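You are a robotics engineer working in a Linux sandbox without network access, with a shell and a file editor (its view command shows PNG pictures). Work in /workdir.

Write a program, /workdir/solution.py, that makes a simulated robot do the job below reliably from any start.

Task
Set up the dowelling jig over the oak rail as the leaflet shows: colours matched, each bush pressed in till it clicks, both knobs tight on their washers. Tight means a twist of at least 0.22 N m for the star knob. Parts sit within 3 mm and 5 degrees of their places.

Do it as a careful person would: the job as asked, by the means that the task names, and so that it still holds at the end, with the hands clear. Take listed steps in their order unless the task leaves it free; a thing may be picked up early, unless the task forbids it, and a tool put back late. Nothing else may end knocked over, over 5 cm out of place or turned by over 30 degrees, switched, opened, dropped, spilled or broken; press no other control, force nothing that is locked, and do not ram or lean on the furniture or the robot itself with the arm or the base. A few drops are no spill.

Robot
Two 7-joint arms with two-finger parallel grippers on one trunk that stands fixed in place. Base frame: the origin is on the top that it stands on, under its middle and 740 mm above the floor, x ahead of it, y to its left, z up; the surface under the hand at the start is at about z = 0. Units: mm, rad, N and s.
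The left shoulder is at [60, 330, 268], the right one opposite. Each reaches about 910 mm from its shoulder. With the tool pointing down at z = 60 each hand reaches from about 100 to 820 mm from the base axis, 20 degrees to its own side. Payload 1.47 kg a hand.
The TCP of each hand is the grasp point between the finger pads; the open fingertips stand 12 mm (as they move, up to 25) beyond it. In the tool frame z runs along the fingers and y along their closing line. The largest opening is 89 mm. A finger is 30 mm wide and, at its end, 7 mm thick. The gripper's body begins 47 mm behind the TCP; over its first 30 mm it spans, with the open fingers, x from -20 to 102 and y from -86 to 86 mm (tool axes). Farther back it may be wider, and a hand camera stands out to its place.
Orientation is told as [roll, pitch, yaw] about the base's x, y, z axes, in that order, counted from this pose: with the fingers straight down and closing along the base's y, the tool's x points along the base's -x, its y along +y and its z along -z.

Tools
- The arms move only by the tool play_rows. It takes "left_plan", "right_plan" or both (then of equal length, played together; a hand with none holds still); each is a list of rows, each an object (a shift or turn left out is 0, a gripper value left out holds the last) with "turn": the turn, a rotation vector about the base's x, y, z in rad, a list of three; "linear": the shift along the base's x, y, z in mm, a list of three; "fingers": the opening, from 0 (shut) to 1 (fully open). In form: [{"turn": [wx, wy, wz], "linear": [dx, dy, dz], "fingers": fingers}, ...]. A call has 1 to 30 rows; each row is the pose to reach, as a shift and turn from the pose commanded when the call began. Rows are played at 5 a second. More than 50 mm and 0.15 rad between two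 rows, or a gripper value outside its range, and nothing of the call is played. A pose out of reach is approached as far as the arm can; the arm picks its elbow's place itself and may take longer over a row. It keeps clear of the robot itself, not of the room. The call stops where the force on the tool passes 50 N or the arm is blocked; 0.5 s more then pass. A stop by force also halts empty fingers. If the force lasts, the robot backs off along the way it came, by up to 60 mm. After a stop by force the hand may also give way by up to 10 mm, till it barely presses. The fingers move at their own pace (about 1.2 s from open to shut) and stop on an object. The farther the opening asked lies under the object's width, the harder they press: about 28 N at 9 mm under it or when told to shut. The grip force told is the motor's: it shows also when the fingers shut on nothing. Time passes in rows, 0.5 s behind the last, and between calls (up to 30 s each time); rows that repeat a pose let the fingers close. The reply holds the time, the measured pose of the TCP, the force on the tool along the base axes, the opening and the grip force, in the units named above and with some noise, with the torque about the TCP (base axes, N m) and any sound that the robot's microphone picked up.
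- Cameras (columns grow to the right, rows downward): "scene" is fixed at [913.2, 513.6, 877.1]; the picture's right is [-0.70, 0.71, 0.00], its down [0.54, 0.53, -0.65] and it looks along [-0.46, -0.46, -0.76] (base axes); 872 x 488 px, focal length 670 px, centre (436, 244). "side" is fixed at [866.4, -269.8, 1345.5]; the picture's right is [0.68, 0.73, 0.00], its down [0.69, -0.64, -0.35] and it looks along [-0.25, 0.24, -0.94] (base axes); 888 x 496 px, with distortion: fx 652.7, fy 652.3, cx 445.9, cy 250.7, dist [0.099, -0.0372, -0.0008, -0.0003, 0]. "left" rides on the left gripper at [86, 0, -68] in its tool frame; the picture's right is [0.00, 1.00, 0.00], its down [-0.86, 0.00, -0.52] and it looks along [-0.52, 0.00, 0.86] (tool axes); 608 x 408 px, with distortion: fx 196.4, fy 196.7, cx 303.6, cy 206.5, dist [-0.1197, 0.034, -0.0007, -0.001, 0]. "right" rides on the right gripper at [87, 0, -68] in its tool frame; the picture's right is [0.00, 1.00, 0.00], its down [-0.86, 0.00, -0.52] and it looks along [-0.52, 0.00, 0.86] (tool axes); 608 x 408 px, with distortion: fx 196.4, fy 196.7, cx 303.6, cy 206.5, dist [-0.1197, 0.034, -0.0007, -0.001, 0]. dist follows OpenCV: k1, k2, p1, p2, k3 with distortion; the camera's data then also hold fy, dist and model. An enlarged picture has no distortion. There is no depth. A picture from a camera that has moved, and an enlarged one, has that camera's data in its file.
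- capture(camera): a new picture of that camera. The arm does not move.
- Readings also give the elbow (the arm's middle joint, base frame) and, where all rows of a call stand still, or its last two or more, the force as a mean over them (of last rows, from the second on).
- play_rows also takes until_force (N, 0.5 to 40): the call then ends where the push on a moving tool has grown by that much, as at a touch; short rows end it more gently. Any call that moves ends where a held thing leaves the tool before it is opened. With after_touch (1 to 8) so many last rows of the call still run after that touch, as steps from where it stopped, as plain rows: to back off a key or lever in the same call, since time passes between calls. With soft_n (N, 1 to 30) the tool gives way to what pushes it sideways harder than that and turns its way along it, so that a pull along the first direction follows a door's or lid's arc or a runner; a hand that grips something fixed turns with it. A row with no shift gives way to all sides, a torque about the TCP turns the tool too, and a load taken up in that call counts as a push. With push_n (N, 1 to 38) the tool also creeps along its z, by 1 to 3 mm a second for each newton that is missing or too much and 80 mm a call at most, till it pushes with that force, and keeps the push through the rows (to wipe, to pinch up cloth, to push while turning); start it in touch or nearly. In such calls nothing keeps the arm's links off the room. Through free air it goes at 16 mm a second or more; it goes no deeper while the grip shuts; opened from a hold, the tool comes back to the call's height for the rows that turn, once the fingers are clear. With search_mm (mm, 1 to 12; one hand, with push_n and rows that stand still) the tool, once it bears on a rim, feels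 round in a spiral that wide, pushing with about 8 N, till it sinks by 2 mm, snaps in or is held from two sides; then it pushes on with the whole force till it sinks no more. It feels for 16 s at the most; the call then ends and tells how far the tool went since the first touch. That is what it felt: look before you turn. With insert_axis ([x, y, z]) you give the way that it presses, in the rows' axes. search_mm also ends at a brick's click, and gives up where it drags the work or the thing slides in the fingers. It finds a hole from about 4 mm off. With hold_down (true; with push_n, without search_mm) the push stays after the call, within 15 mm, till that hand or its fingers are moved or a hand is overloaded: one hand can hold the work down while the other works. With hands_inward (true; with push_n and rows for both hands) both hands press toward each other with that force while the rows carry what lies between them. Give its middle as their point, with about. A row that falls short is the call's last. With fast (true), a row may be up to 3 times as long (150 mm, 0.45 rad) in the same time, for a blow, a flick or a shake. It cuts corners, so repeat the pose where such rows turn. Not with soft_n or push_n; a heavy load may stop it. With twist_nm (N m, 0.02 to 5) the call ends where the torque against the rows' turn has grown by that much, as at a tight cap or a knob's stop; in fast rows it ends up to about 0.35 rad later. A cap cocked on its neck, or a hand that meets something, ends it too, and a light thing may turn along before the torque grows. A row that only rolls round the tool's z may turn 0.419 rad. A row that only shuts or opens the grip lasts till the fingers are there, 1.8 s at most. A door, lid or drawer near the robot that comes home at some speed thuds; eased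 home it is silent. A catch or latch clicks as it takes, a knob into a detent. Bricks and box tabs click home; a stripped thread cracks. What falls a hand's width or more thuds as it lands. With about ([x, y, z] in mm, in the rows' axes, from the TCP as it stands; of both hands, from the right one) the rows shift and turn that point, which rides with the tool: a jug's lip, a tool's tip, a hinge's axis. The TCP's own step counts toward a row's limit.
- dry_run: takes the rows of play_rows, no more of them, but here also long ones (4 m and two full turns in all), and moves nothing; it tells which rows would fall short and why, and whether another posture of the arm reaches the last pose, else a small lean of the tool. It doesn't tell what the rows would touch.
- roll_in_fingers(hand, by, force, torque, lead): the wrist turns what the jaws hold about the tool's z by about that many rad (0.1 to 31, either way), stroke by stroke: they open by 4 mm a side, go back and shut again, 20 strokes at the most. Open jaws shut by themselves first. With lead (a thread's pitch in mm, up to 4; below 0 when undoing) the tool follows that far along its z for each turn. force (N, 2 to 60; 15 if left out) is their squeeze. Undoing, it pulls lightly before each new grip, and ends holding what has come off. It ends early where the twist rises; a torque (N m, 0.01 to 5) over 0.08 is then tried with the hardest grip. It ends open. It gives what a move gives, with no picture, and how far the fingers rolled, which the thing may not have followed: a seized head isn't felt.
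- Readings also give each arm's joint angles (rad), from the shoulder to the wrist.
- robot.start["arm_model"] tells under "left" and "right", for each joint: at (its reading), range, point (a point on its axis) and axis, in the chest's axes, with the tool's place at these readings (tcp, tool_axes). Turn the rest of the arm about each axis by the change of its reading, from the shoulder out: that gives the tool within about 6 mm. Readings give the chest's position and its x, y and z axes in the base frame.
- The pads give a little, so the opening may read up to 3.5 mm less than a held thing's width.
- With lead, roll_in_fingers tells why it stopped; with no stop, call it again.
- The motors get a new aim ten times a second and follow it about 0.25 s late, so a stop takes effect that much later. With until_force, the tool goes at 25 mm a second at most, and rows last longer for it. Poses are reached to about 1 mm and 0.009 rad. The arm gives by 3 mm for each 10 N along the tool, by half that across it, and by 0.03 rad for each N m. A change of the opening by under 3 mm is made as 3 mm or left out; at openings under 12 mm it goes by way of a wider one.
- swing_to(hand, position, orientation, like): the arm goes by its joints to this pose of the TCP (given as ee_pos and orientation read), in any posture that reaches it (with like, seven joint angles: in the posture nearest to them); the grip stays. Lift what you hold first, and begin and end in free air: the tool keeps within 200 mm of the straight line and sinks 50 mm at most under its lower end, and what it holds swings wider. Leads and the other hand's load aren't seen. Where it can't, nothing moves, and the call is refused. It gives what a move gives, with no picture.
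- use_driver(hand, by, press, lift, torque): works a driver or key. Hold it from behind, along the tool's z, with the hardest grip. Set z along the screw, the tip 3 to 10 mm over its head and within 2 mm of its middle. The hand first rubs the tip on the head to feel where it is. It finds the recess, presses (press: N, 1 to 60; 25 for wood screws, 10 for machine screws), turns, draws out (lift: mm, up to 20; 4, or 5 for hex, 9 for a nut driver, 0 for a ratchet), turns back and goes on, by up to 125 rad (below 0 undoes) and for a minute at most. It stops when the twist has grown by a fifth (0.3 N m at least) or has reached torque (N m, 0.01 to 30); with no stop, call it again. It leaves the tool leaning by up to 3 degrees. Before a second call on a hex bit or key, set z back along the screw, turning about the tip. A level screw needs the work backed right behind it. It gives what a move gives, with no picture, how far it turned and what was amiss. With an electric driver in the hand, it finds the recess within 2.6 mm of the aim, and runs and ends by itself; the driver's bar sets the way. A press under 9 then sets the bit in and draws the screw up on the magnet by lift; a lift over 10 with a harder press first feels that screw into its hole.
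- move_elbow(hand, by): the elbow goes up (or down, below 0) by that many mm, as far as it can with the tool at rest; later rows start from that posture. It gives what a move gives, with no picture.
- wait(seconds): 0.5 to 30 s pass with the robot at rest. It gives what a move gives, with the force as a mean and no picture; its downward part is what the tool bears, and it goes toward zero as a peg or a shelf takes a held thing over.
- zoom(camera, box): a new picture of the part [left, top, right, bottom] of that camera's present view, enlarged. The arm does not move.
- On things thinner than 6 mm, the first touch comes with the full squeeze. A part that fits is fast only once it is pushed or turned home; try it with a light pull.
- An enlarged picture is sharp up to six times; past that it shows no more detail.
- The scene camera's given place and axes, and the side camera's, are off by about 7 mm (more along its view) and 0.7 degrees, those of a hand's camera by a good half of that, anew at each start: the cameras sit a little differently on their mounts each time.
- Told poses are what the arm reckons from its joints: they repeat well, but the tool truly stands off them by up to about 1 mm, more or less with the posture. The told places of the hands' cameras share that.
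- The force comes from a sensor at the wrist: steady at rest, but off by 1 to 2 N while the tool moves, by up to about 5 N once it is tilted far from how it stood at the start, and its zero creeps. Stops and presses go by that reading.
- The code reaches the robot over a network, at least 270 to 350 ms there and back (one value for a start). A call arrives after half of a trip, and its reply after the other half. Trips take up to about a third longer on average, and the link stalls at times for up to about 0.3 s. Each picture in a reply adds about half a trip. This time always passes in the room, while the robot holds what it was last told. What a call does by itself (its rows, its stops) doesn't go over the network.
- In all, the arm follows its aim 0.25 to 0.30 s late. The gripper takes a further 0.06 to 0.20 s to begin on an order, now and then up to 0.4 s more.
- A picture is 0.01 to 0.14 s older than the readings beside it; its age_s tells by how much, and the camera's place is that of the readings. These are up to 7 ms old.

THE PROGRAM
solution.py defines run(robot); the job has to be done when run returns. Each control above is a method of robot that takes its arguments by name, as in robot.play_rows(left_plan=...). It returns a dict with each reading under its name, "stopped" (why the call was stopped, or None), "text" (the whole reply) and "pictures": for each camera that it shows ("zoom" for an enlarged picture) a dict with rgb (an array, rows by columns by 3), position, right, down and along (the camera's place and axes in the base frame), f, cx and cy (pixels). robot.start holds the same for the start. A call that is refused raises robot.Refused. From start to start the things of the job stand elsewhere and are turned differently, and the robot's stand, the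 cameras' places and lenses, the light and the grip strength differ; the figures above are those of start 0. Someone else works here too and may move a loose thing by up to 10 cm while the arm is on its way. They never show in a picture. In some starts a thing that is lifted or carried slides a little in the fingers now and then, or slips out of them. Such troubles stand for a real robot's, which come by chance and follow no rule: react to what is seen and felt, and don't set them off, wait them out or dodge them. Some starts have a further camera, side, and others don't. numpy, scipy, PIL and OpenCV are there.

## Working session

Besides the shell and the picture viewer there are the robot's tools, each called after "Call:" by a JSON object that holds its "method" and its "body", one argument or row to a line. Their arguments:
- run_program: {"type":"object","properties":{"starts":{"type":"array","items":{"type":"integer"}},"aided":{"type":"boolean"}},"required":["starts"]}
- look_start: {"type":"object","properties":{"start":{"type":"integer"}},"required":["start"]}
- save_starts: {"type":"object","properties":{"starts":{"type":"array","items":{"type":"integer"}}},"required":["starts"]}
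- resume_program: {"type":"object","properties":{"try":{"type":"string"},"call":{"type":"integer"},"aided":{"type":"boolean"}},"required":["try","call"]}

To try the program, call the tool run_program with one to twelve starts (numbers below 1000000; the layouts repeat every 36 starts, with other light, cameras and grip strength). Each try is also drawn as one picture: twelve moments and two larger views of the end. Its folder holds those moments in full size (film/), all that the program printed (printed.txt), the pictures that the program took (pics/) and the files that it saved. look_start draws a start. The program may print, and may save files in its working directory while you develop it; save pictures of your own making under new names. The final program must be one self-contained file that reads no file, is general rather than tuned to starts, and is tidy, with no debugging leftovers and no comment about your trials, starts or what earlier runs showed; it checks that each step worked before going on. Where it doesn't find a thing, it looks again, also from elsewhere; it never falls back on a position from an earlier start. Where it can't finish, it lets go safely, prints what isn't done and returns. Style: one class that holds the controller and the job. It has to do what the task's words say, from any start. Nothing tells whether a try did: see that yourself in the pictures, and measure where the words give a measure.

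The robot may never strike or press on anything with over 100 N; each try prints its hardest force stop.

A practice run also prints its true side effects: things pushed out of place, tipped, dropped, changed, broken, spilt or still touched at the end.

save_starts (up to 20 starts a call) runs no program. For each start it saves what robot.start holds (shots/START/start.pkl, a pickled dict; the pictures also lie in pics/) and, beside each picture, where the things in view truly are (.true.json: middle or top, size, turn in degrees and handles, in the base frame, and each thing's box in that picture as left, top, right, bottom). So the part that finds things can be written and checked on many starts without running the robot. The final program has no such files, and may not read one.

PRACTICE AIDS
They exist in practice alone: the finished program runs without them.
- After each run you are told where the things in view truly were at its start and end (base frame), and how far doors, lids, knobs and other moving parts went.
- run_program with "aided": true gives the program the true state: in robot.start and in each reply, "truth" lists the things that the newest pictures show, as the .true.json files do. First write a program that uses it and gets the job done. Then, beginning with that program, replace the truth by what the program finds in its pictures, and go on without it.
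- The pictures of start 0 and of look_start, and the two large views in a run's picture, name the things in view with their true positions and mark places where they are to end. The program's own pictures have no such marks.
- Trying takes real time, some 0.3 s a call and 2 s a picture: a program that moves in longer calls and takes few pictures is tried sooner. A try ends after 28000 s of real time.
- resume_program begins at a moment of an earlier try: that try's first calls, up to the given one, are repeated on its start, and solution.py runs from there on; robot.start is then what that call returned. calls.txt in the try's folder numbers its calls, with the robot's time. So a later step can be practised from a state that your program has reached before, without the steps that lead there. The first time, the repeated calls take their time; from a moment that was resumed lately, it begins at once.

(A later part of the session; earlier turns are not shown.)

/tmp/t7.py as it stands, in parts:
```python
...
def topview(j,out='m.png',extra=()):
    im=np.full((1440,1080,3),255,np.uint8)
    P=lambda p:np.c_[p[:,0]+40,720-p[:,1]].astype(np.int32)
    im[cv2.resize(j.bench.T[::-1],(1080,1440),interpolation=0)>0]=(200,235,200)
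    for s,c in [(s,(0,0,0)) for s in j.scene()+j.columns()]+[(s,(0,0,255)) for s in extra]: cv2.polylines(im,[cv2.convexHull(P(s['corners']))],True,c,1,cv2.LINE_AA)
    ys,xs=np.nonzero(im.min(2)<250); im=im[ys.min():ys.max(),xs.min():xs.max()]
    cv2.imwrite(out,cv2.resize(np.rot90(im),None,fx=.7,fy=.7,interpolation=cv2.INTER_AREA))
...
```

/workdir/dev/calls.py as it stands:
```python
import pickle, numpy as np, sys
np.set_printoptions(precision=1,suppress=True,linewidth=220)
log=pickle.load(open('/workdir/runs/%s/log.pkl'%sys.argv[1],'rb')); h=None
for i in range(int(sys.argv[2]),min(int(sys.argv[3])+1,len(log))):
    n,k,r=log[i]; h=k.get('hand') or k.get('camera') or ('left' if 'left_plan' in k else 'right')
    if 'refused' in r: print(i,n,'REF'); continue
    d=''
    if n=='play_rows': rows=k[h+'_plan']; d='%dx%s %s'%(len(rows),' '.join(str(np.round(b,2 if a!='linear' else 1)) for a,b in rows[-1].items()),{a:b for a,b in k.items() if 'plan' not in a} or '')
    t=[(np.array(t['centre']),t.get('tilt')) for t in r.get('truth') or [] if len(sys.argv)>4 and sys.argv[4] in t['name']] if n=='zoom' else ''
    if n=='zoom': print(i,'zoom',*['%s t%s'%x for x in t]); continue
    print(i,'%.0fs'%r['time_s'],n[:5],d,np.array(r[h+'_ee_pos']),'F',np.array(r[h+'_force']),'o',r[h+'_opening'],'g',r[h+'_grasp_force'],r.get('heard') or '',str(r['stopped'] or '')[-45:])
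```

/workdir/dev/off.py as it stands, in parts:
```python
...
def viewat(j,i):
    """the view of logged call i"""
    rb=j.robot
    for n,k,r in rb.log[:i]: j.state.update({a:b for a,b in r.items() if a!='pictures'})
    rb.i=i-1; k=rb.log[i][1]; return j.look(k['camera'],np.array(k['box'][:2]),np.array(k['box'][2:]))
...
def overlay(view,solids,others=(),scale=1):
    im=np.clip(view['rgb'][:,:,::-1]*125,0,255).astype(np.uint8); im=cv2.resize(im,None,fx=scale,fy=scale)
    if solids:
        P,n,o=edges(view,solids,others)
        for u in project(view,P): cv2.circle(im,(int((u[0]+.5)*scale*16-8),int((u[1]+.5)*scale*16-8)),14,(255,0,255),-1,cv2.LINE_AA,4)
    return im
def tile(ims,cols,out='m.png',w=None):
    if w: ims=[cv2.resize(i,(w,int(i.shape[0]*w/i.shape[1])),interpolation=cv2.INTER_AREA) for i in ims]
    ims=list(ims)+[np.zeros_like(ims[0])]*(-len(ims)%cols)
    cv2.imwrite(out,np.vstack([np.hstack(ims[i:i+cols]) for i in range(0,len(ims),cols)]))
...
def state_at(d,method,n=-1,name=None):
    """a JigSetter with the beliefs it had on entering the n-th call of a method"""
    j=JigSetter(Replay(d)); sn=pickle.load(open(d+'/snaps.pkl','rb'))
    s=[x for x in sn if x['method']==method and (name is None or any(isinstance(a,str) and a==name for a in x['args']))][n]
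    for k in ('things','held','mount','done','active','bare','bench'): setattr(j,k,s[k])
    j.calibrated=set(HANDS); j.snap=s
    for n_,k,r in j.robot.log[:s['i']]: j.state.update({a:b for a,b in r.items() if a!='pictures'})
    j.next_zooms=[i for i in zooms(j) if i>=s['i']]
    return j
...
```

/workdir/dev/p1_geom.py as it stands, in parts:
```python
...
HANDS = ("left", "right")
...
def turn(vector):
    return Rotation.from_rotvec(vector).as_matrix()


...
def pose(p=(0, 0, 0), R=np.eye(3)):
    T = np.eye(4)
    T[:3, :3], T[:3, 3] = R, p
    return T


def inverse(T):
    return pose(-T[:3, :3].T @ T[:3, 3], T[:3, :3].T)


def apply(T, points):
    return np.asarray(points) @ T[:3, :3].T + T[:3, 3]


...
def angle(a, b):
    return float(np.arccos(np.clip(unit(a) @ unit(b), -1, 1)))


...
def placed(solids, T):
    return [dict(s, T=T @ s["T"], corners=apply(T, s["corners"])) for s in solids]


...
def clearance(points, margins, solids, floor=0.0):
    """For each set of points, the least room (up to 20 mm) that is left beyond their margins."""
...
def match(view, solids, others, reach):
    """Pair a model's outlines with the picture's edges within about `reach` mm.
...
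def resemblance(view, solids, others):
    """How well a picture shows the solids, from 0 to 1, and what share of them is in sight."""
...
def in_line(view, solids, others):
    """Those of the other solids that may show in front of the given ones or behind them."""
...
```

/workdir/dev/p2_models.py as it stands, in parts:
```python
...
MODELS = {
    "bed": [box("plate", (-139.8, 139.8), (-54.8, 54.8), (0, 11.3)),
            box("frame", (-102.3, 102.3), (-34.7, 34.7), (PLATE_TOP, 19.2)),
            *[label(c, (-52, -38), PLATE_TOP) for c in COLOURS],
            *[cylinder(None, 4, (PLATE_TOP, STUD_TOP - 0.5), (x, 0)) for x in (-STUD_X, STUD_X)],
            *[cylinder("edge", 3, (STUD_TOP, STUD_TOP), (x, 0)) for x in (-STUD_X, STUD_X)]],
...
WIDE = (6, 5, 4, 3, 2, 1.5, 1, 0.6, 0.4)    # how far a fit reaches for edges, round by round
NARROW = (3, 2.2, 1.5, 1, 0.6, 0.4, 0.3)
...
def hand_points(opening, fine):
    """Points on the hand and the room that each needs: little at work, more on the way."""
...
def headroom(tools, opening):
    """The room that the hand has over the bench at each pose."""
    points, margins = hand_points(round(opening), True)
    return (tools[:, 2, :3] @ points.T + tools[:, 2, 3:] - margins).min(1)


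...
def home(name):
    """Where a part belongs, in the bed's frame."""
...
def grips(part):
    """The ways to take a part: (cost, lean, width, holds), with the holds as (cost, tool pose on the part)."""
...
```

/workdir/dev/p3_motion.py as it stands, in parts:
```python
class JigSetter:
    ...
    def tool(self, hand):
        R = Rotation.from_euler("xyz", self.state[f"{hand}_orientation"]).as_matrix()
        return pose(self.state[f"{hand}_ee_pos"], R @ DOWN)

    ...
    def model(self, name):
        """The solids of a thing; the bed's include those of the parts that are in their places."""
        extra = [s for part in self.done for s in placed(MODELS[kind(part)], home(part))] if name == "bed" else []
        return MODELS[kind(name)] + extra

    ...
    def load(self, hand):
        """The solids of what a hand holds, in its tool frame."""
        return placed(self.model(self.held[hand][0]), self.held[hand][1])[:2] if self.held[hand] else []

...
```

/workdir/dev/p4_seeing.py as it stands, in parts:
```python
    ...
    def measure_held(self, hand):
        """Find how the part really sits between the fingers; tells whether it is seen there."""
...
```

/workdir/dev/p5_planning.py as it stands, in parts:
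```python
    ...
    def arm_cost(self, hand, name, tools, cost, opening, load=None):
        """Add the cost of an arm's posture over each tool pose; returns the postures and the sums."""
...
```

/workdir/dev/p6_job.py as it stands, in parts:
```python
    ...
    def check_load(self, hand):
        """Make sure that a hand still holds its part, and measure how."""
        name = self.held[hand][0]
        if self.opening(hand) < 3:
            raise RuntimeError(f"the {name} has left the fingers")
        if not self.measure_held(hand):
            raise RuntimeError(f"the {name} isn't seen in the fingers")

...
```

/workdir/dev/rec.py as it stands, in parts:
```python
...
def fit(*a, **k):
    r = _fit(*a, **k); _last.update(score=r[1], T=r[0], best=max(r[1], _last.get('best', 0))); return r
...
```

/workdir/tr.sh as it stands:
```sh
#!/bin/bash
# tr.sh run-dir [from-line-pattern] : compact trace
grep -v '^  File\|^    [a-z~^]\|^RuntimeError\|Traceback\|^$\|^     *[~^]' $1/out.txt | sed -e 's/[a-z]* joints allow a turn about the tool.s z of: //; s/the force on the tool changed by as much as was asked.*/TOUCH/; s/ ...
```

```bash
cd /workdir; tail -25 runs/021_start46/out.txt | cut -c1-200; echo; ./tr.sh runs/021_start53 . 210 | grep -v ' lower \| held s' | head -75
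```

```text
                    ~~~~~~~~~~~~^^^^^^^^^^
  File "solution.py", line 1777, in persist
    self.install(name)
    ~~~~~~~~~~~~^^^^^^
  File "solution.py", line 1853, in outer
    try: r = inner(self, *a, **k)
             ~~~~~^^^^^^^^^^^^^^^
  File "solution.py", line 1740, in install
    self.bring(name)
    ~~~~~~~~~~^^^^^^
  File "solution.py", line 1717, in bring
    self.examine("bed")
    ~~~~~~~~~~~~^^^^^^^
  File "solution.py", line 1862, in outer
    elif method == 'examine': rec.say(' examine', a[0], 's%.2f' % _last['best'], _err(rec, a[0], self.things[a[0]]), 'rel', (inverse(self.things['bed'] @ home(a[0])) @ self.things[a[0]])[:3, 3].round(
                                                                                                                                                          ~~~~^^^^^^
  File "solution.py", line 638, in home
    return pose({"rail": (0, 0, RAIL_TOP - 12), "bar": (0, 0, BAR_TOP - 6), "washer": (stud, 0, BAR_TOP + 3),
                ~~~~~~~~~~~~~~~~~~~~~~~~~~~~~~~~~~~~~~~~~~~~~~~~~~~~~~~~~~~~~~~~~~~~~~~~~~~~~~~~~~~~~~~~~~~~~
                 "knob": (stud, 0, BAR_TOP + 6 + 22.2)}[kind(name)])
                 ~~~~~~~~~~~~~~~~~~~~~~~~~~~~~~~~~~~~~~^^^^^^^^^^^^
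KeyError: 'bed'

93 164s PRINT CRASH KeyError: 'bed'
93 164s END cpu 17

0 0s back_off 
36 63s route 2
46 78s route 2
66 113s survey bed(392,-277,-0 t0) leaflet(505,42,3 t0) board(617,-403,-1 t0) rail(230,-94,23 t7) bar(330,11,8 t2) tray(199,2,0 t0) washer 1(646,-438,20 t3) red(540,-475,17 t1) yellow(605,-409,26 t2) washer 2(5
66 113s PLAN rail right home c2.7 [ 0. 0. 20.1] 13 tilts 1 0 cpu 0.7
69 119s glance rail s0.96 d [ 0.9 0.1 -1.7] [ 2. -18. 7.] 
74 129s pick rail True
77 134s glance bed s0.83 d [1.1 0.2 0.2] [ 0. 0. -5.] 
85 147s insert right 
89 153s examine rail s0.99 [ 393.2 -277.3 23.2] t0 err[ 1.2 -0.3 -0.8] t0 rel [ 0.1 -0.5 -0.8]
89 153s install rail 
89 153s PLAN PUSH bar right [234.82 120.58 27.03] [ 26.21 -30.22 0. ]
92 164s glance bar s0.88 d [-0. -1.2 -2.2] [-14. 10. -3.] 
103 188s examine bar s0.87 [357.1 -20.1 5.9] t0 err[ 1.1 0.9 -0.1] t0 rel [156.3 207. -36.1]
103 188s PLAN PUSH bar right [263. 90.87 26.65] [ 14.23 -16.78 0. ]
106 197s glance bar s0.89 d [-0.6 -0.2 -0.5] [ 12. -10. -1.] 
117 220s examine bar s0.87 [368. -32.2 5.5] t0 err[ 1. 0.8 -0.5] t0 rel [155.4 190.8 -36.5]
117 220s PLAN PUSH bar right [ 413. -134.47 26.65] [16.81 14.19 0. ]
120 225s glance bar s0.94 d [ 0.3 -0.8 0.4] [ 7. -4. -1.] 
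131 248s examine bar s0.88 [371. -29.7 5.7] t0 err[ 2. 0.3 -0.3] t0 rel [159.4 190.4 -36.3]
131 248s PLAN PUSH bar right [ 420.31 -130.01 26.65] [16.21 14.88 0. ]
134 253s glance bar s0.90 d [-0.2 0.4 0.3] [-2. -6. -0.] 
145 277s examine bar s0.87 [377.2 -23.3 5.7] t1 err[ 1.2 0.7 -0.3] t0 rel [168.2 190.6 -36.3]
145 277s PLAN PUSH bar right [ 485. -121.03 26.65] [-29.65 26.85 0. ]
148 286s glance bar s0.89 d [-0.3 -0.3 0.1] [ 0. -4. 1.] 
159 309s examine bar s0.54 [355.9 -3.3 4.6] t0 err[-11.1 10.7 -1.4] t0 rel [167.3 219.7 -37.4]
159 309s PLAN PUSH bar right [ 464.23 -100.49 26.65] [-16.38 14.69 0. ]
160 314s route 2
163 320s glance bar s0.62 d [ 1.2 -0.4 0.5] [ 20. -27. -2.] 
166 328s !! install the fingers meet something over the bar
166 328s PRINT Setback: the fingers meet something over the bar.
167 330s back_off 
208 394s survey bed(394,-277,-1 t0) leaflet(506,43,5 t0) board(617,-403,-0 t0) bar(368,-14,7 t2) tray(198,2,1 t0) yellow(606,-409,25 t0) washer 1(583,-374,19 t1) washer 2(646,-438,19 t10) red(541,-475,17 t4) kn
208 394s PLAN PUSH bar right [ 477.02 -110.42 26.99] [-16.45 14.6 0. ]
211 407s glance bar s0.89 d [ 0.3 -0.8 -1.1] [-17. 13. -4.] 
222 430s examine bar s0.87 [355.9 -1.8 5.6] t0 err[ 0.9 0.2 -0.4] t0 rel [168.1 220.9 -35.4]
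222 430s PLAN PUSH bar right [464.4 -98.81 26.65] [-16.4 14.66 0. ]
223 437s route 2
226 443s glance bar s0.89 d [ 0.3 -0.6 0.3] [ 12. -12. 1.] 
237 466s examine bar s0.86 [343.1 10.7 5.6] t0 err[ 1.1 0.7 -0.4] t0 rel [167.9 238.8 -35.4]
237 466s PLAN PUSH bar left [451.73 -86.08 26.65] [-16.43 14.63 0. ]
240 479s route 2
244 486s glance bar s0.89 d [-2.1 -0.8 0. ] [10. -6. 7.] 
255 509s examine bar s0.90 [330. 20.6 4.4] t1 err[ 0. 0.6 -1.6] t0 rel [165.7 255.1 -36.5]
255 509s PLAN PUSH bar left [220.87 116.94 26.65] [ 16.5 -14.56 0. ]
258 515s glance bar s0.90 d [ 0.2 -0.2 0.4] [-12. 0. -3.] 
269 538s examine bar s0.60 [342.6 9.2 5. ] t0 err[ 8.6 -8.8 -1. ] t0 rel [166.5 238.1 -35.9]
269 538s PLAN PUSH bar left [451.62 -87.22 26.65] [-16.48 14.57 0. ]
272 548s glance bar s0.63 d [ 0.4 0.2 -0.3] [ 10. -19. -4.] 
283 570s examine bar s0.91 [324.4 25.2 5.3] t1 err[-0.6 0.2 -0.7] t0 rel [165. 262.3 -35.7]
283 570s PLAN PUSH bar left [215.03 121.2 26.65] [ 30.07 -26.38 0. ]
286 577s glance bar s0.90 d [ 0.3 -0.4 -0.6] [-8. 1. -2.] 
297 600s !! examine the bar isn't where it was
297 600s PRINT Setback: the bar isn't where it was.
298 603s back_off 
338 664s survey bed(393,-276,-2 t0) leaflet(505,43,4 t0) board(617,-403,-0 t0) bar(328,24,9 t2) tray(199,2,0 t0) washer 1(582,-374,20 t3) red(540,-475,17 t1) washer 2(646,-438,20 t1) yellow(606,-409,26 t1) knob
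338 664s PLAN PUSH bar right [218.73 119.7 27.61] [ 16.54 -14.5 0. ]
339 676s route 2
342 681s glance bar s0.86 d [ 1.3 -0.4 -2.2] [-20. 13. -7.] 
353 702s examine bar s0.87 [346.7 8.6 5.9] t1 err[ 1.7 0.6 -0.1] t0 rel [169. 234.1 -34.4]
353 702s PLAN PUSH bar right [455.62 -87.87 26.65] [-29.95 26.52 0. ]
356 713s glance bar s0.88 d [-0.1 -0.7 0. ] [ 17. -19. 0.] 
367 735s !! examine the bar isn't where it was
367 735s PRINT Setback: the bar isn't where it was.
368 738s back_off 
410 809s survey bed(393,-277,-2 t0) leaflet(506,44,4 t0) board(617,-403,-0 t0) bar(344,11,8 t2) tray(199,2,1 t0) yellow(606,-409,25 t0) washer 1(582,-374,19 t1) washer 2(646,-438,19 t1) red(541,-475,17 t4) blue
410 809s PLAN PUSH bar left [453.76 -84.26 26.65] [-16.59 14.45 0. ]
412 822s route 2
416 830s glance bar s0.89 d [-1.4 -1.5 -1.8] [-28. 18. -0.] 
427 852s examine bar s0.91 [331.2 21. 5. ] t1 err[ 0.2 -0. -1. ] t0 rel [166.6 254.2 -35.4]
427 852s PLAN PUSH bar left [221.47 116.6 26.65] [ 16.58 -14.46 0. ]
430 859s glance bar s0.90 d [-0.3 -0.5 -0.2] [-8. 1. -3.] 
441 881s !! examine the bar isn't where it was
441 881s PRINT Setback: the bar isn't where it was.
442 884s back_off 
```

```bash
cd /workdir && ./tr.sh runs/021_start46 . 230 | head -24; echo; ./tr.sh runs/021_start53 '^442 ' 210 | grep -v ' lower \| held s' | cut -c1-200 | sed -n '2,12p;/washer/p'; python3 - <<'E'
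exec(open('/tmp/t7.py').read().split("if __name__")[0])
ims=[]
for n in (1,3,5):
    j=state_at('runs/021_start53','plan',n); topview(j,'m0.png'); im=cv2.imread('m0.png'); print(im.shape); ims.append(im[200:640,180:640])
cv2.imwrite('m.png',np.hstack(ims))
E
```

```text
0 0s back_off 
31 54s route 2
65 110s survey bed(263,176,-0 t0) leaflet(565,140,2 t0) board(304,-172,-0 t0) rail(261,429,22 t2) bar(338,453,23 t0) tray(303,457,-0 t0) red(193,-192,17 t1) washer 1(299,-217,19 t0) knob 1(375,-201,31 t1) knob 2(360,-91,30 t1) blu
65 110s PLAN rail left home c3.6 [ 0. 0. 25.1] 13 tilts 15 15 cpu 0.9
69 121s glance rail s0.99 d [-0.4 -0.5 -1.4] [3. 7. 1.] 
71 127s lower 0.5 F [0.7 0.1 0. ]
74 132s held s0.99 [ 0.6 0.2 26.2] d [0.5 0.1 0.4] [-0. 4. 3.] o 45.2 Fz -1.5
74 132s pick rail True
77 136s glance bed s0.83 d [-0.5 0.1 -0. ] [-0. -0. 0.] 
79 139s held s0.97 [ 1.1 -0.3 26.1] d [ 0.5 -0.5 -0.1] [-10. -6. 0.] o 45.2 Fz -1.5
81 142s held s0.99 [ 1. 0. 25.2] d [-0.1 0.3 -0.9] [4. 2. 2.] o 45.2 Fz -1.2
83 147s lower 2.1 F [ 0.8 -0.4 -0.5]
85 151s insert left 
89 158s examine rail s0.96 [262.8 176.7 22.3] t5 err[-0.2 0.7 -1.7] t0 rel [ 0.2 0.8 -1.7]
 _inner_run(rec)
 JigSetter(robot).run()
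 "knob": (stud, 0, BAR_TOP + 6 + 22.2)}[kind(name)])
KeyError: 'bed'
93 164s PRINT CRASH KeyError: 'bed'
93 164s END cpu 17

483 946s survey bed(393,-276,-1 t0) leaflet(505,44,4 t0) board(617,-402,-0 t0) bar(322,-75,7 t2) tray(171,-29,1 t0) red(540,-474,17 t2) washer 1(582,-372,19 t2) knob 1(557,-565,7 t178) yellow(606,-407
483 946s survey bed(393,-276,-1 t0) leaflet(505,44,4 t0) board(617,-402,-0 t0) bar(322,-75,7 t2) tray(171,-29,1 t0) red(540,-474,17 t2) washer 1(582,-372,19 t2) knob 1(557,-565,7 t178) yellow(606,-407
483 946s PLAN bar left home c3.3 [ 0. 0. 19.4] 13 tilts -0 -0 cpu 0.3
486 954s route 2
489 959s glance bar s0.92 d [-0.3 -2.4 -0.7] [-2. 7. 2.] 
494 969s pick bar True
497 974s glance bed s0.88 d [-1.4 -2.2 0.6] [ 0. -0. 4.] 
505 988s insert left 
509 995s examine bar s0.88 [ 391.9 -277.8 41. ] t0 err[-0.1 0.2 -1. ] t0 rel [ 0.3 0.1 -1. ]
509 995s install bar 
509 995s PLAN red right home c2.2 [ 0. 0. 19.] 13 tilts 1 0 cpu 2.2
510 999s route 2
616 1196s PLAN washer 1 right home c1.0 [ 0. 0. 21.5] 13 tilts 1 0 cpu 6.5
619 1207s glance washer 1 s0.94 d [ 0.4 -1.6 0.5] [-8. 8. 5.] 
624 1217s pick washer 1 True
637 1237s examine washer 1 s0.78 [ 476.6 -194.6 49.3] t32 err[ 0.6 -0.6 -1.7] t0 rel [-0.5 -0.3 -1.7]
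(755, 951, 3)
(755, 951, 3)
(755, 951, 3)
```

View /workdir/m.png

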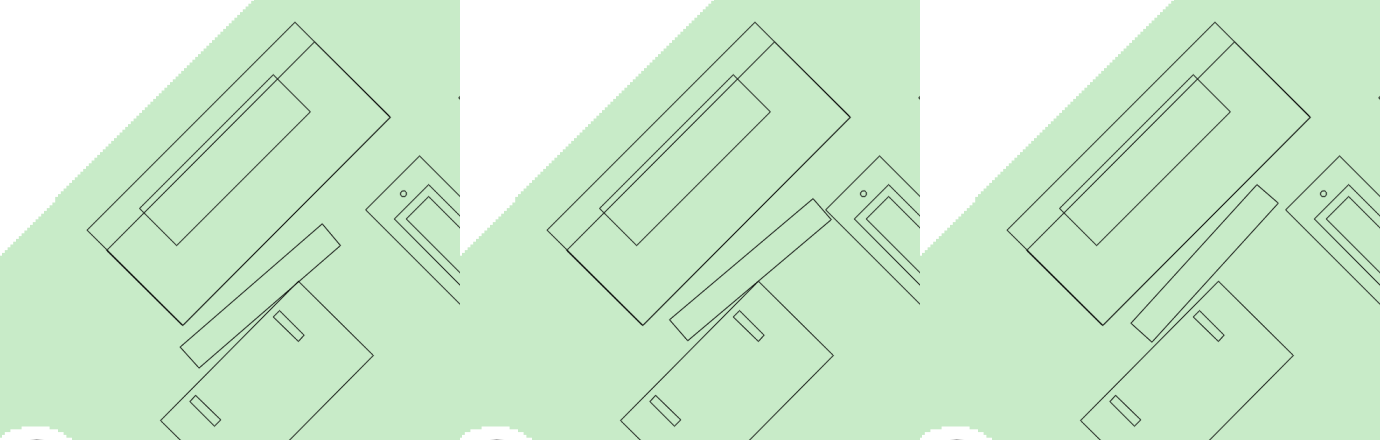

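```bash
cd /workdir && cat > /tmp/t16.py <<'E'
exec(open('/workdir/dev/off.py').read())
for n in (1,2,3,5):
    j=state_at('runs/021_start53','plan',n); name='bar'; start=j.things[name]; print(n,start[:3,3],'leaflet',j.things['leaflet'][:3,3],j.things['leaflet'][:3,2])
    groups={k:[s for s in placed(j.model(k),T) if s['half'].min()>.2] for k,T in j.things.items() if k in('leaflet','tray','bed')}
    res=[]
    for cost,lean,width,holds in grips(name):
        for hc,g in holds:
            P=start@g
            if headroom(P[None],width)[0]<0: continue
            pts,mg=hand_points(round(width+7),True)
            r={k:round(float(clearance(apply(P,pts)[None],mg,sol,-99)[0]),1) for k,sol in groups.items()}
            res.append((min(r.values()),round(np.degrees(lean)),inverse(g)[:3,3].round().tolist(),r,[round(float(j.arm_cost(h,name,P[None],np.zeros(1),width+7,(name,inverse(g)))[1][0]),1) for h in HANDS] if min(r.values())>-1 else ''))
    for r in sorted(res,key=lambda r:-r[0])[:3]: print('   ',r)
E
python3 /tmp/t16.py; python3 dev/calls.py 021_start53 428 443 | cut -c1-200
```

```text
1 [330.2   10.63   8.09] leaflet [504.85  41.78   2.51] [-0. -0.  1.]
    (-1.0, 0, [-40.0, 0.0, 26.0], {'bed': 20.0, 'leaflet': -0.3, 'tray': -1.0}, '')
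    (-1.0, 0, [40.0, -0.0, 26.0], {'bed': 20.0, 'leaflet': -0.3, 'tray': -1.0}, '')
    (-1.4, 0, [-20.0, 0.0, 26.0], {'bed': 20.0, 'leaflet': -1.4, 'tray': -0.8}, '')
2 [357.1  -20.11   5.87] leaflet [504.85  41.78   2.51] [-0. -0.  1.]
    (-0.9, 15, [-39.0, 0.0, 36.0], {'bed': 20.0, 'leaflet': -0.9, 'tray': 10.4}, [0.7, 0.2])
    (-0.9, 15, [39.0, -0.0, 36.0], {'bed': 20.0, 'leaflet': -0.9, 'tray': 10.4}, [1.4, 0.3])
    (-1.1, 0, [-40.0, 0.0, 26.0], {'bed': 20.0, 'leaflet': -1.1, 'tray': 8.7}, '')
3 [367.95 -32.22   5.53] leaflet [504.85  41.78   2.51] [-0. -0.  1.]
    (-0.1, 15, [-39.0, 0.0, 36.0], {'bed': 20.0, 'leaflet': -0.1, 'tray': 20.0}, [0.7, 0.2])
    (-0.1, 15, [39.0, -0.0, 36.0], {'bed': 20.0, 'leaflet': -0.1, 'tray': 20.0}, [1.4, 0.3])
    (-0.3, 0, [-40.0, 0.0, 26.0], {'bed': 20.0, 'leaflet': -0.3, 'tray': 20.0}, [0.6, 0.2])
5 [377.15 -23.34   5.75] leaflet [504.85  41.78   2.51] [-0. -0.  1.]
    (-11.3, 0, [40.0, 0.0, 26.0], {'bed': 20.0, 'leaflet': -11.3, 'tray': -2.2}, '')
    (-11.3, 0, [-40.0, 0.0, 26.0], {'bed': 20.0, 'leaflet': -11.3, 'tray': -2.2}, '')
    (-11.9, 15, [39.0, 0.0, 36.0], {'bed': 20.0, 'leaflet': -11.9, 'tray': -2.1}, '')
428 857s play_ 1x0.56  [287.3  21.  185.4] F [ 0.   0.5 -0.1] o 50.0 g 0.0  
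429 859s swing  [221.9 117.1  96.9] F [0.2 0.3 0. ] o 50.0 g 0.2  
430 zoom
431 861s play_ 1x0.0  [221.8 117.1  96.7] F [ 0.1  0.3 -0.1] o 0.0 g 22.9  
432 863s play_ 3x[ -0.3  -0.5 -35.1] [ 0. -0.  0.] {'until_force': 10} [220.8 116.9  61.8] F [ 0.1  0.1 -0.3] o 0.0 g 22.7  
433 866s play_ 9x[  0.7  -0.3 -35.2] [-0. -0. -0.] {'until_force': 6} [222.2 115.7  28.5] F [0.1 0.2 0.2] o 0.0 g 22.7   the row's line, as far along as the tool got
434 869s play_ 8x[ 16.6 -14.5   0. ] [0. 0. 0.] {'until_force': 8} [238.8 102.2  28. ] F [ 0.1  0.2 -0.3] o 0.0 g 22.7  
435 870s play_ 1x[-3.   2.6  0. ] [0. 0. 0.]  [235.9 103.6  28.4] F [ 0.2  0.4 -0.3] o 0.0 g 22.9  
436 872s play_ 9x[ 0.  0. 70.] [0. 0. 0.]  [235.  104.1  98.3] F [ 0.2  0.2 -0.4] o 0.0 g 22.8  
437 874s play_ 1x0.56  [235.1 104.1  98.1] F [ 0.   0.3 -0.3] o 49.6 g 0.0  
438 877s swing  [341.9  19.9 187.6] F [ 0.   0.1 -0.3] o 49.6 g 0.0  
439 zoom
440 881s swing  [342.1  52.7 182.5] F [-0.1  0.3 -0.2] o 49.6 g 0.1  
441 zoom
442 884s play_ 9x[ 0.  0. 70.] [0. 0. 0.]  [342.   53.1 253. ] F [ 0.   0.2 -0.1] o 49.6 g 0.1  
443 886s play_ 4x[ 0.  0. 92.] [0. 0. 0.]  [341.6  53.6 344.2] F [ 0.   0.2 -0.4] o 49.6 g 0.1  
```

```bash
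cd /workdir && cat > /tmp/t17.py <<'E'
exec(open('/workdir/dev/off.py').read())
ims=[]
for d,name in (('runs/021_start53','washer 1'),('runs/021_start46','rail')):
    j=state_at(d,'examine',-1,name); views=[viewat(j,i) for i in j.next_zooms[:2]]
    guess,model,scene=j.things[name],j.model(name),j.scene(name); print(guess[:3,3],np.degrees(angle(guess[:3,2],Z)))
    H=j.things['bed']@home(name)
    if name=='rail' and H[:3,0]@guess[:3,0]<0: H=H@pose(R=turn(np.pi*Z))
    for st,sp,re in ((guess,(6,6,5,.15,.15,.2),NARROW),(guess,(6,6,5,.15,.15,.2),WIDE),(H,(2,2,1.5,.01,.01,.2),NARROW),(H,(2,2,1.5,.01,.01,.2),NARROW[2:])):
        T,s=fit(model,st,views,scene,sp,re); print('  ',T[:3,3],'t%.0f'%np.degrees(angle(T[:3,2],Z)),'%.2f'%s,[np.round(resemblance(v,placed(model,T),in_line(v,placed(model,T),scene+v['own']+v['robot'])),2) for v in views])
    ims+=[overlay(v,placed(model,T),scene+v['own']) for v in views]
tile(ims,2,w=620)
E
python3 /tmp/t17.py
```

```text
[ 477.25 -194.05   51.14] 0.05368777354529973
   [ 477.71 -193.09   52.85] t3 0.62 [array([0.78, 0.76]), array([0.47, 0.75])]
   [ 477.65 -192.95   53.11] t3 0.62 [array([0.76, 0.76]), array([0.47, 0.76])]
   [ 477.6  -193.44   52.11] t0 0.64 [array([0.78, 0.75]), array([0.49, 0.75])]
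   [ 477.1  -194.32   50.57] t0 0.78 [array([0.94, 0.7 ]), array([0.62, 0.71])]
[262.31 175.96  24.15] 0.5734403261770644
   [262.72 176.77  22.32] t5 0.96 [array([0.97, 1.  ]), array([0.96, 0.96])]
   [262.75 176.72  22.32] t5 0.96 [array([0.97, 1.  ]), array([0.96, 0.96])]
   [262.86 176.08  22.21] t0 0.95 [array([0.96, 1.  ]), array([0.93, 0.97])]
   [262.88 176.07  22.29] t0 0.94 [array([0.96, 1.  ]), array([0.92, 0.97])]
```

View /workdir/m.png

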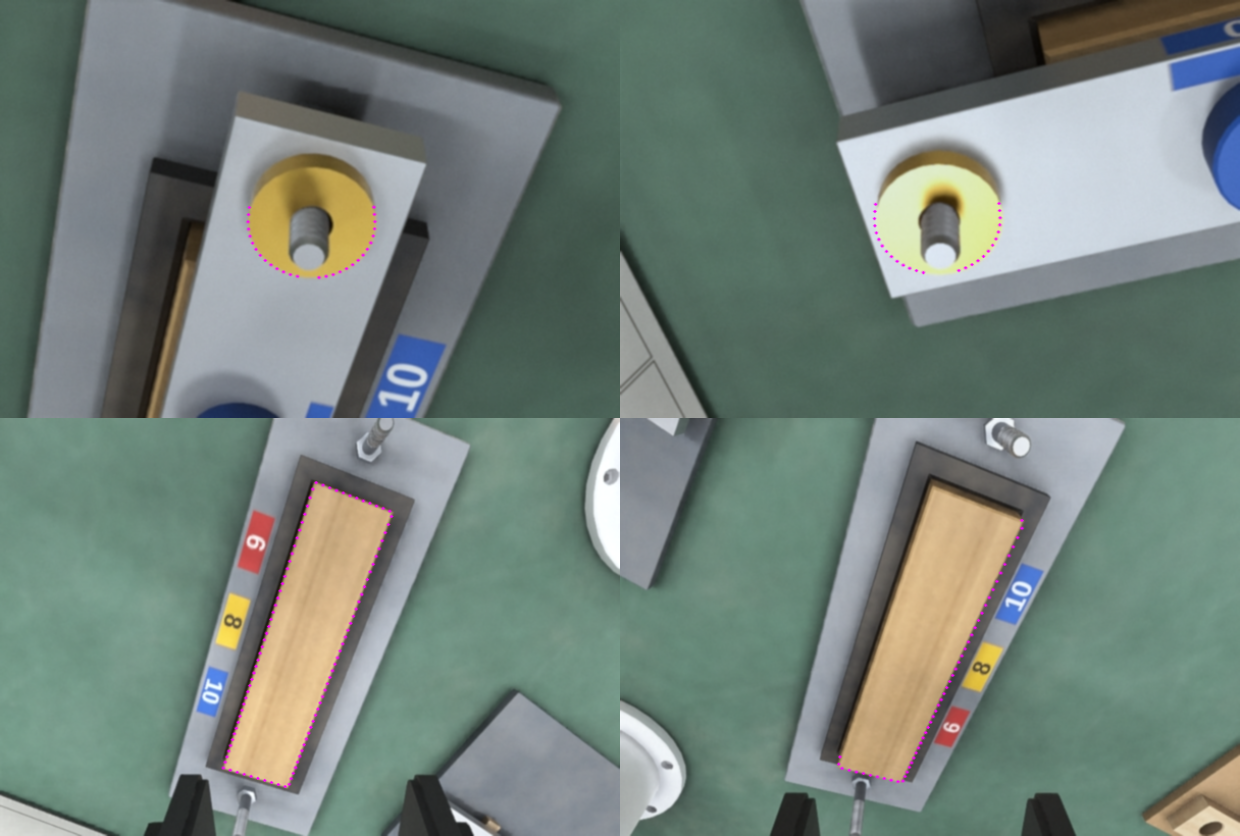

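```bash
cd /workdir && cat > scan.sh <<'E'
#!/bin/bash
# anomalies in runs
for d in "$@"; do echo "== $d refused:$(grep -c refused $d/out.txt) search:$(grep -c 'play_rows.*\(sank\|felt\|spiral\|feel\)' $d/out.txt)"; ./tr.sh $d . ${W:-170} | grep -v '^[0-9]* [0-9]*s survey' | grep 'FAILED\|!!\|PUSH\|s0\.[0-6]\|thud\|crack\|lay_aside\|press .* False\|END\|Not done\|CRASH\|over 50\|passed\|blocked' ; done
E
chmod +x scan.sh; ./scan.sh runs/021_start{57,40,45,54,43,44}; grep -h 'wind\|tighten' runs/021_start54/out.txt | cut -c1-200 | tail -12
```

```text
== runs/021_start57 refused:3 search:3
161 320s held s0.63 [-8.3 -0.3 18.4] d [-2.5 0.1 1.2] [ 1. -45. -4.] o 24.0 Fz 0.6
165 328s held s0.62 [-8.1 -0.2 19.2] d [0.2 0.1 0.8] [-2. 34. 7.] o 24.0 Fz 0.4
181 361s held s0.37 [-2.4 0.1 20. ] d [-2.8 0.2 1.6] [ 1. -32. 0.] o 24.8 Fz -0.8
184 364s held s0.53 [-1.2 0.4 18. ] d [ 1.2 0.2 -2.1] [ 2. -16. 0.] o 24.8 Fz -0.3
186 368s held s0.54 [-1. 0.6 17.5] d [ 0.2 0.2 -0.5] [2. 1. 0.] o 24.8 Fz -0.2
215 427s held s0.60 [-0.6 0.8 22.8] d [-0.5 -0.4 2. ] [ 1. 357. -18.] o 24.0 Fz 0.1
234 468s held s0.65 [-0.1 0.5 19.6] d [0.4 0. 0.4] [ 1. 24. -0.] o 24.0 Fz -0.6
554 1277s END cpu 74
== runs/021_start40 refused:1 search:3
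161 283s held s0.51 [ 8.9 -0.2 19.5] d [-0.2 0.1 -0.5] [ 2. -44. -6.] o 25.5 Fz -0.9
197 352s held s0.64 [ 0.3 0.1 20.2] d [0.4 0.3 0. ] [ 2. 18. 0.] o 25.5 Fz -0.3
200 355s held s0.57 [ 0.2 0.5 20.3] d [-0.1 0.4 0.1] [ 2. -13. 0.] o 25.5 Fz -0.2
350 720s glance knob 2 s0.68 d [1.2 1.5 0.2] [ 15. -12. -12.] 
509 1117s END cpu 58
== runs/021_start45 refused:2 search:4
122 229s !! travel the right arm stopped short: stopped (right hand): the held thing left the tool; the commanded pose is now the measured one
177 332s held s0.55 [ 0.5 -0.4 30.8] d [-6. 0.2 7.4] [ -0. -59. -2.] o 24.0 Fz -0.7
213 406s held s0.50 [-11.1 -0.2 23.7] d [-1. 0.5 1.4] [ 6. 5. 37.] o 25.6 Fz -0.6
216 411s held s0.65 [-14.4 0.1 27.2] d [-3.3 0.3 3.5] [ 1. 185. -0.] o 25.6 Fz -0.7
266 512s held s0.48 [-5.1 -0.9 28.6] d [-5.3 0.2 5.2] [ -2. -85. -1.] o 25.9 Fz -0.4
269 515s held s0.62 [-3.8 -0.4 25.3] d [ 1.3 0.5 -3.2] [-1. 62. -1.] o 25.9 Fz -0.3
579 1357s END cpu 74
== runs/021_start54 refused:13 search:3
163 306s held s0.46 [-6.6 -0.5 24. ] d [-2.2 -0. -1.7] [-0. 30. -0.] o 24.1 Fz -0.6
183 344s held s0.58 [-0.5 0.1 19.5] d [ 0.2 -0.1 -1. ] [ -0. -41. 0.] o 25.2 Fz -0.3
185 348s held s0.54 [-0.3 0.2 18.4] d [ 0.2 0. -1.1] [0. 2. 0.] o 25.2 Fz -0.4
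648 1394s END cpu 65
== runs/021_start43 refused:1 search:2
190 338s held s0.49 [-0.2 0.9 18.1] d [ 0.3 -0.1 -1.1] [-0. 39. -0.] o 23.9 Fz -0.5
193 341s held s0.67 [-2.7 0.5 19.5] d [-2.5 -0.4 1.3] [ -1. -71. -0.] o 23.9 Fz -0.6
222 396s glance blue s0.42 d [-0.4 -1.3 0.2] [ 0. 2. 11.] FAILED
236 420s !! insert the blue has left the fingers
303 544s held s0.67 [-0.1 -0.8 20.3] d [-0.7 -0. 0.7] [-2. -0. 0.] o 24.8 Fz -0.6
334 601s glance washer 1 s0.60 d [-0.2 0. 0.3] [-0. -5. 4.] 
352 632s examine washer 1 s0.69 [549.6 148.1 50.3] t1 err[-0.4 0.1 -0.7] t0 rel [ 0.1 -0.7 -0.7]
610 1290s END cpu 94
== runs/021_start44 refused:1 search:3
159 294s held s0.58 [-5.3 -0.5 19.3] d [ 2.4 -0.1 -0.4] [ 0. 28. -0.] o 24.0 Fz -0.2
175 325s held s0.52 [-0.3 0.1 18.3] d [ 0.3 0.2 -1.1] [ 1. -21. 0.] o 24.0 Fz -0.4
178 328s held s0.69 [-1.7 0.3 19.7] d [-1.4 0.2 1.4] [ 2. -1. 0.] o 24.0 Fz -0.3
180 332s held s0.69 [-2.2 0.2 19.8] d [-0.5 -0.1 0.1] [-1. 7. -0.] o 24.0 Fz -0.1
389 809s held s0.69 [ 1.1 0.3 18.7] d [-0.2 0.1 3.3] [ 0. -59. -2.] o 42.0 Fz -1.5
511 1134s glance knob 1 s0.66 d [-0.2 0.1 0.3] [-2. 1. 3.] 
548 1210s END cpu 67
371 815s tighten knob 1 
578 1260s  wind False [112.8 214.4  91.1] calls 11 [0.2, 0.25, 0.18, 0.39, 0.4, -0.04, 0.38, -0.12, 0.3] [-1.2, -0.5, -0.3]
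586 1272s  wind True [112.4 214.6  90.9] calls 7 [-0.06, 0.23, 0.12, 0.34, 0.48] [1.3, 0.3, -0.2]
587 1276s tighten knob 2 
610 1330s  wind True [349.7 207.7  91.6] calls 5 [-0.07, 0.27, 0.5] [-0.3, -0.6, -0.7]
611 1333s tighten knob 1 
640 1375s  wind True [113.4 214.1  92.9] calls 6 [0.26, 0.39, 0.09, 0.94] [-0.2, -0.8, -0.5]
641 1378s tighten knob 2 
```

```bash
cd /workdir && cat > /tmp/t18.py <<'E'
exec(open('/workdir/dev/off.py').read())
ims=[]
for d,call in ((57,181),(57,184),(45,266),(54,163),(43,190),(44,175)):
    d=f'runs/021_start{d}'; sn=[s for s in pickle.load(open(d+'/snaps.pkl','rb')) if s['method']=='measure_held']
    n=[s['i'] for s in sn].index(call); j=state_at(d,'measure_held',n); hand=j.snap['args'][0]
    v=viewat(j,call); j.robot.i=call-1; j.close_up=lambda *a:v; j.measure_held(hand); name,G=j.held[hand]
    sol=placed(MODELS[name],j.tool(hand)@G); oth=in_line(v,sol,j.scene()+v['fingers']+v['robot'])
    _,_,shift,sup=match(v,sol,oth,.6); print(d,name,np.round(resemblance(v,sol,oth),2),'edge %.2f'%(sup*np.exp(-(shift/.9)**2)).mean())
    ims.append(overlay(v,sol,oth))
tile(ims,3,w=480)
E
python3 /tmp/t18.py
```

```text
runs/021_start57 yellow [0.37 0.97] edge 0.34
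runs/021_start57 yellow [0.52 0.96] edge 0.57
runs/021_start45 blue [0.48 0.98] edge 0.38
runs/021_start54 yellow [0.45 0.95] edge 0.87
runs/021_start43 yellow [0.47 0.94] edge 0.37
runs/021_start44 yellow [0.52 0.95] edge 0.54
```

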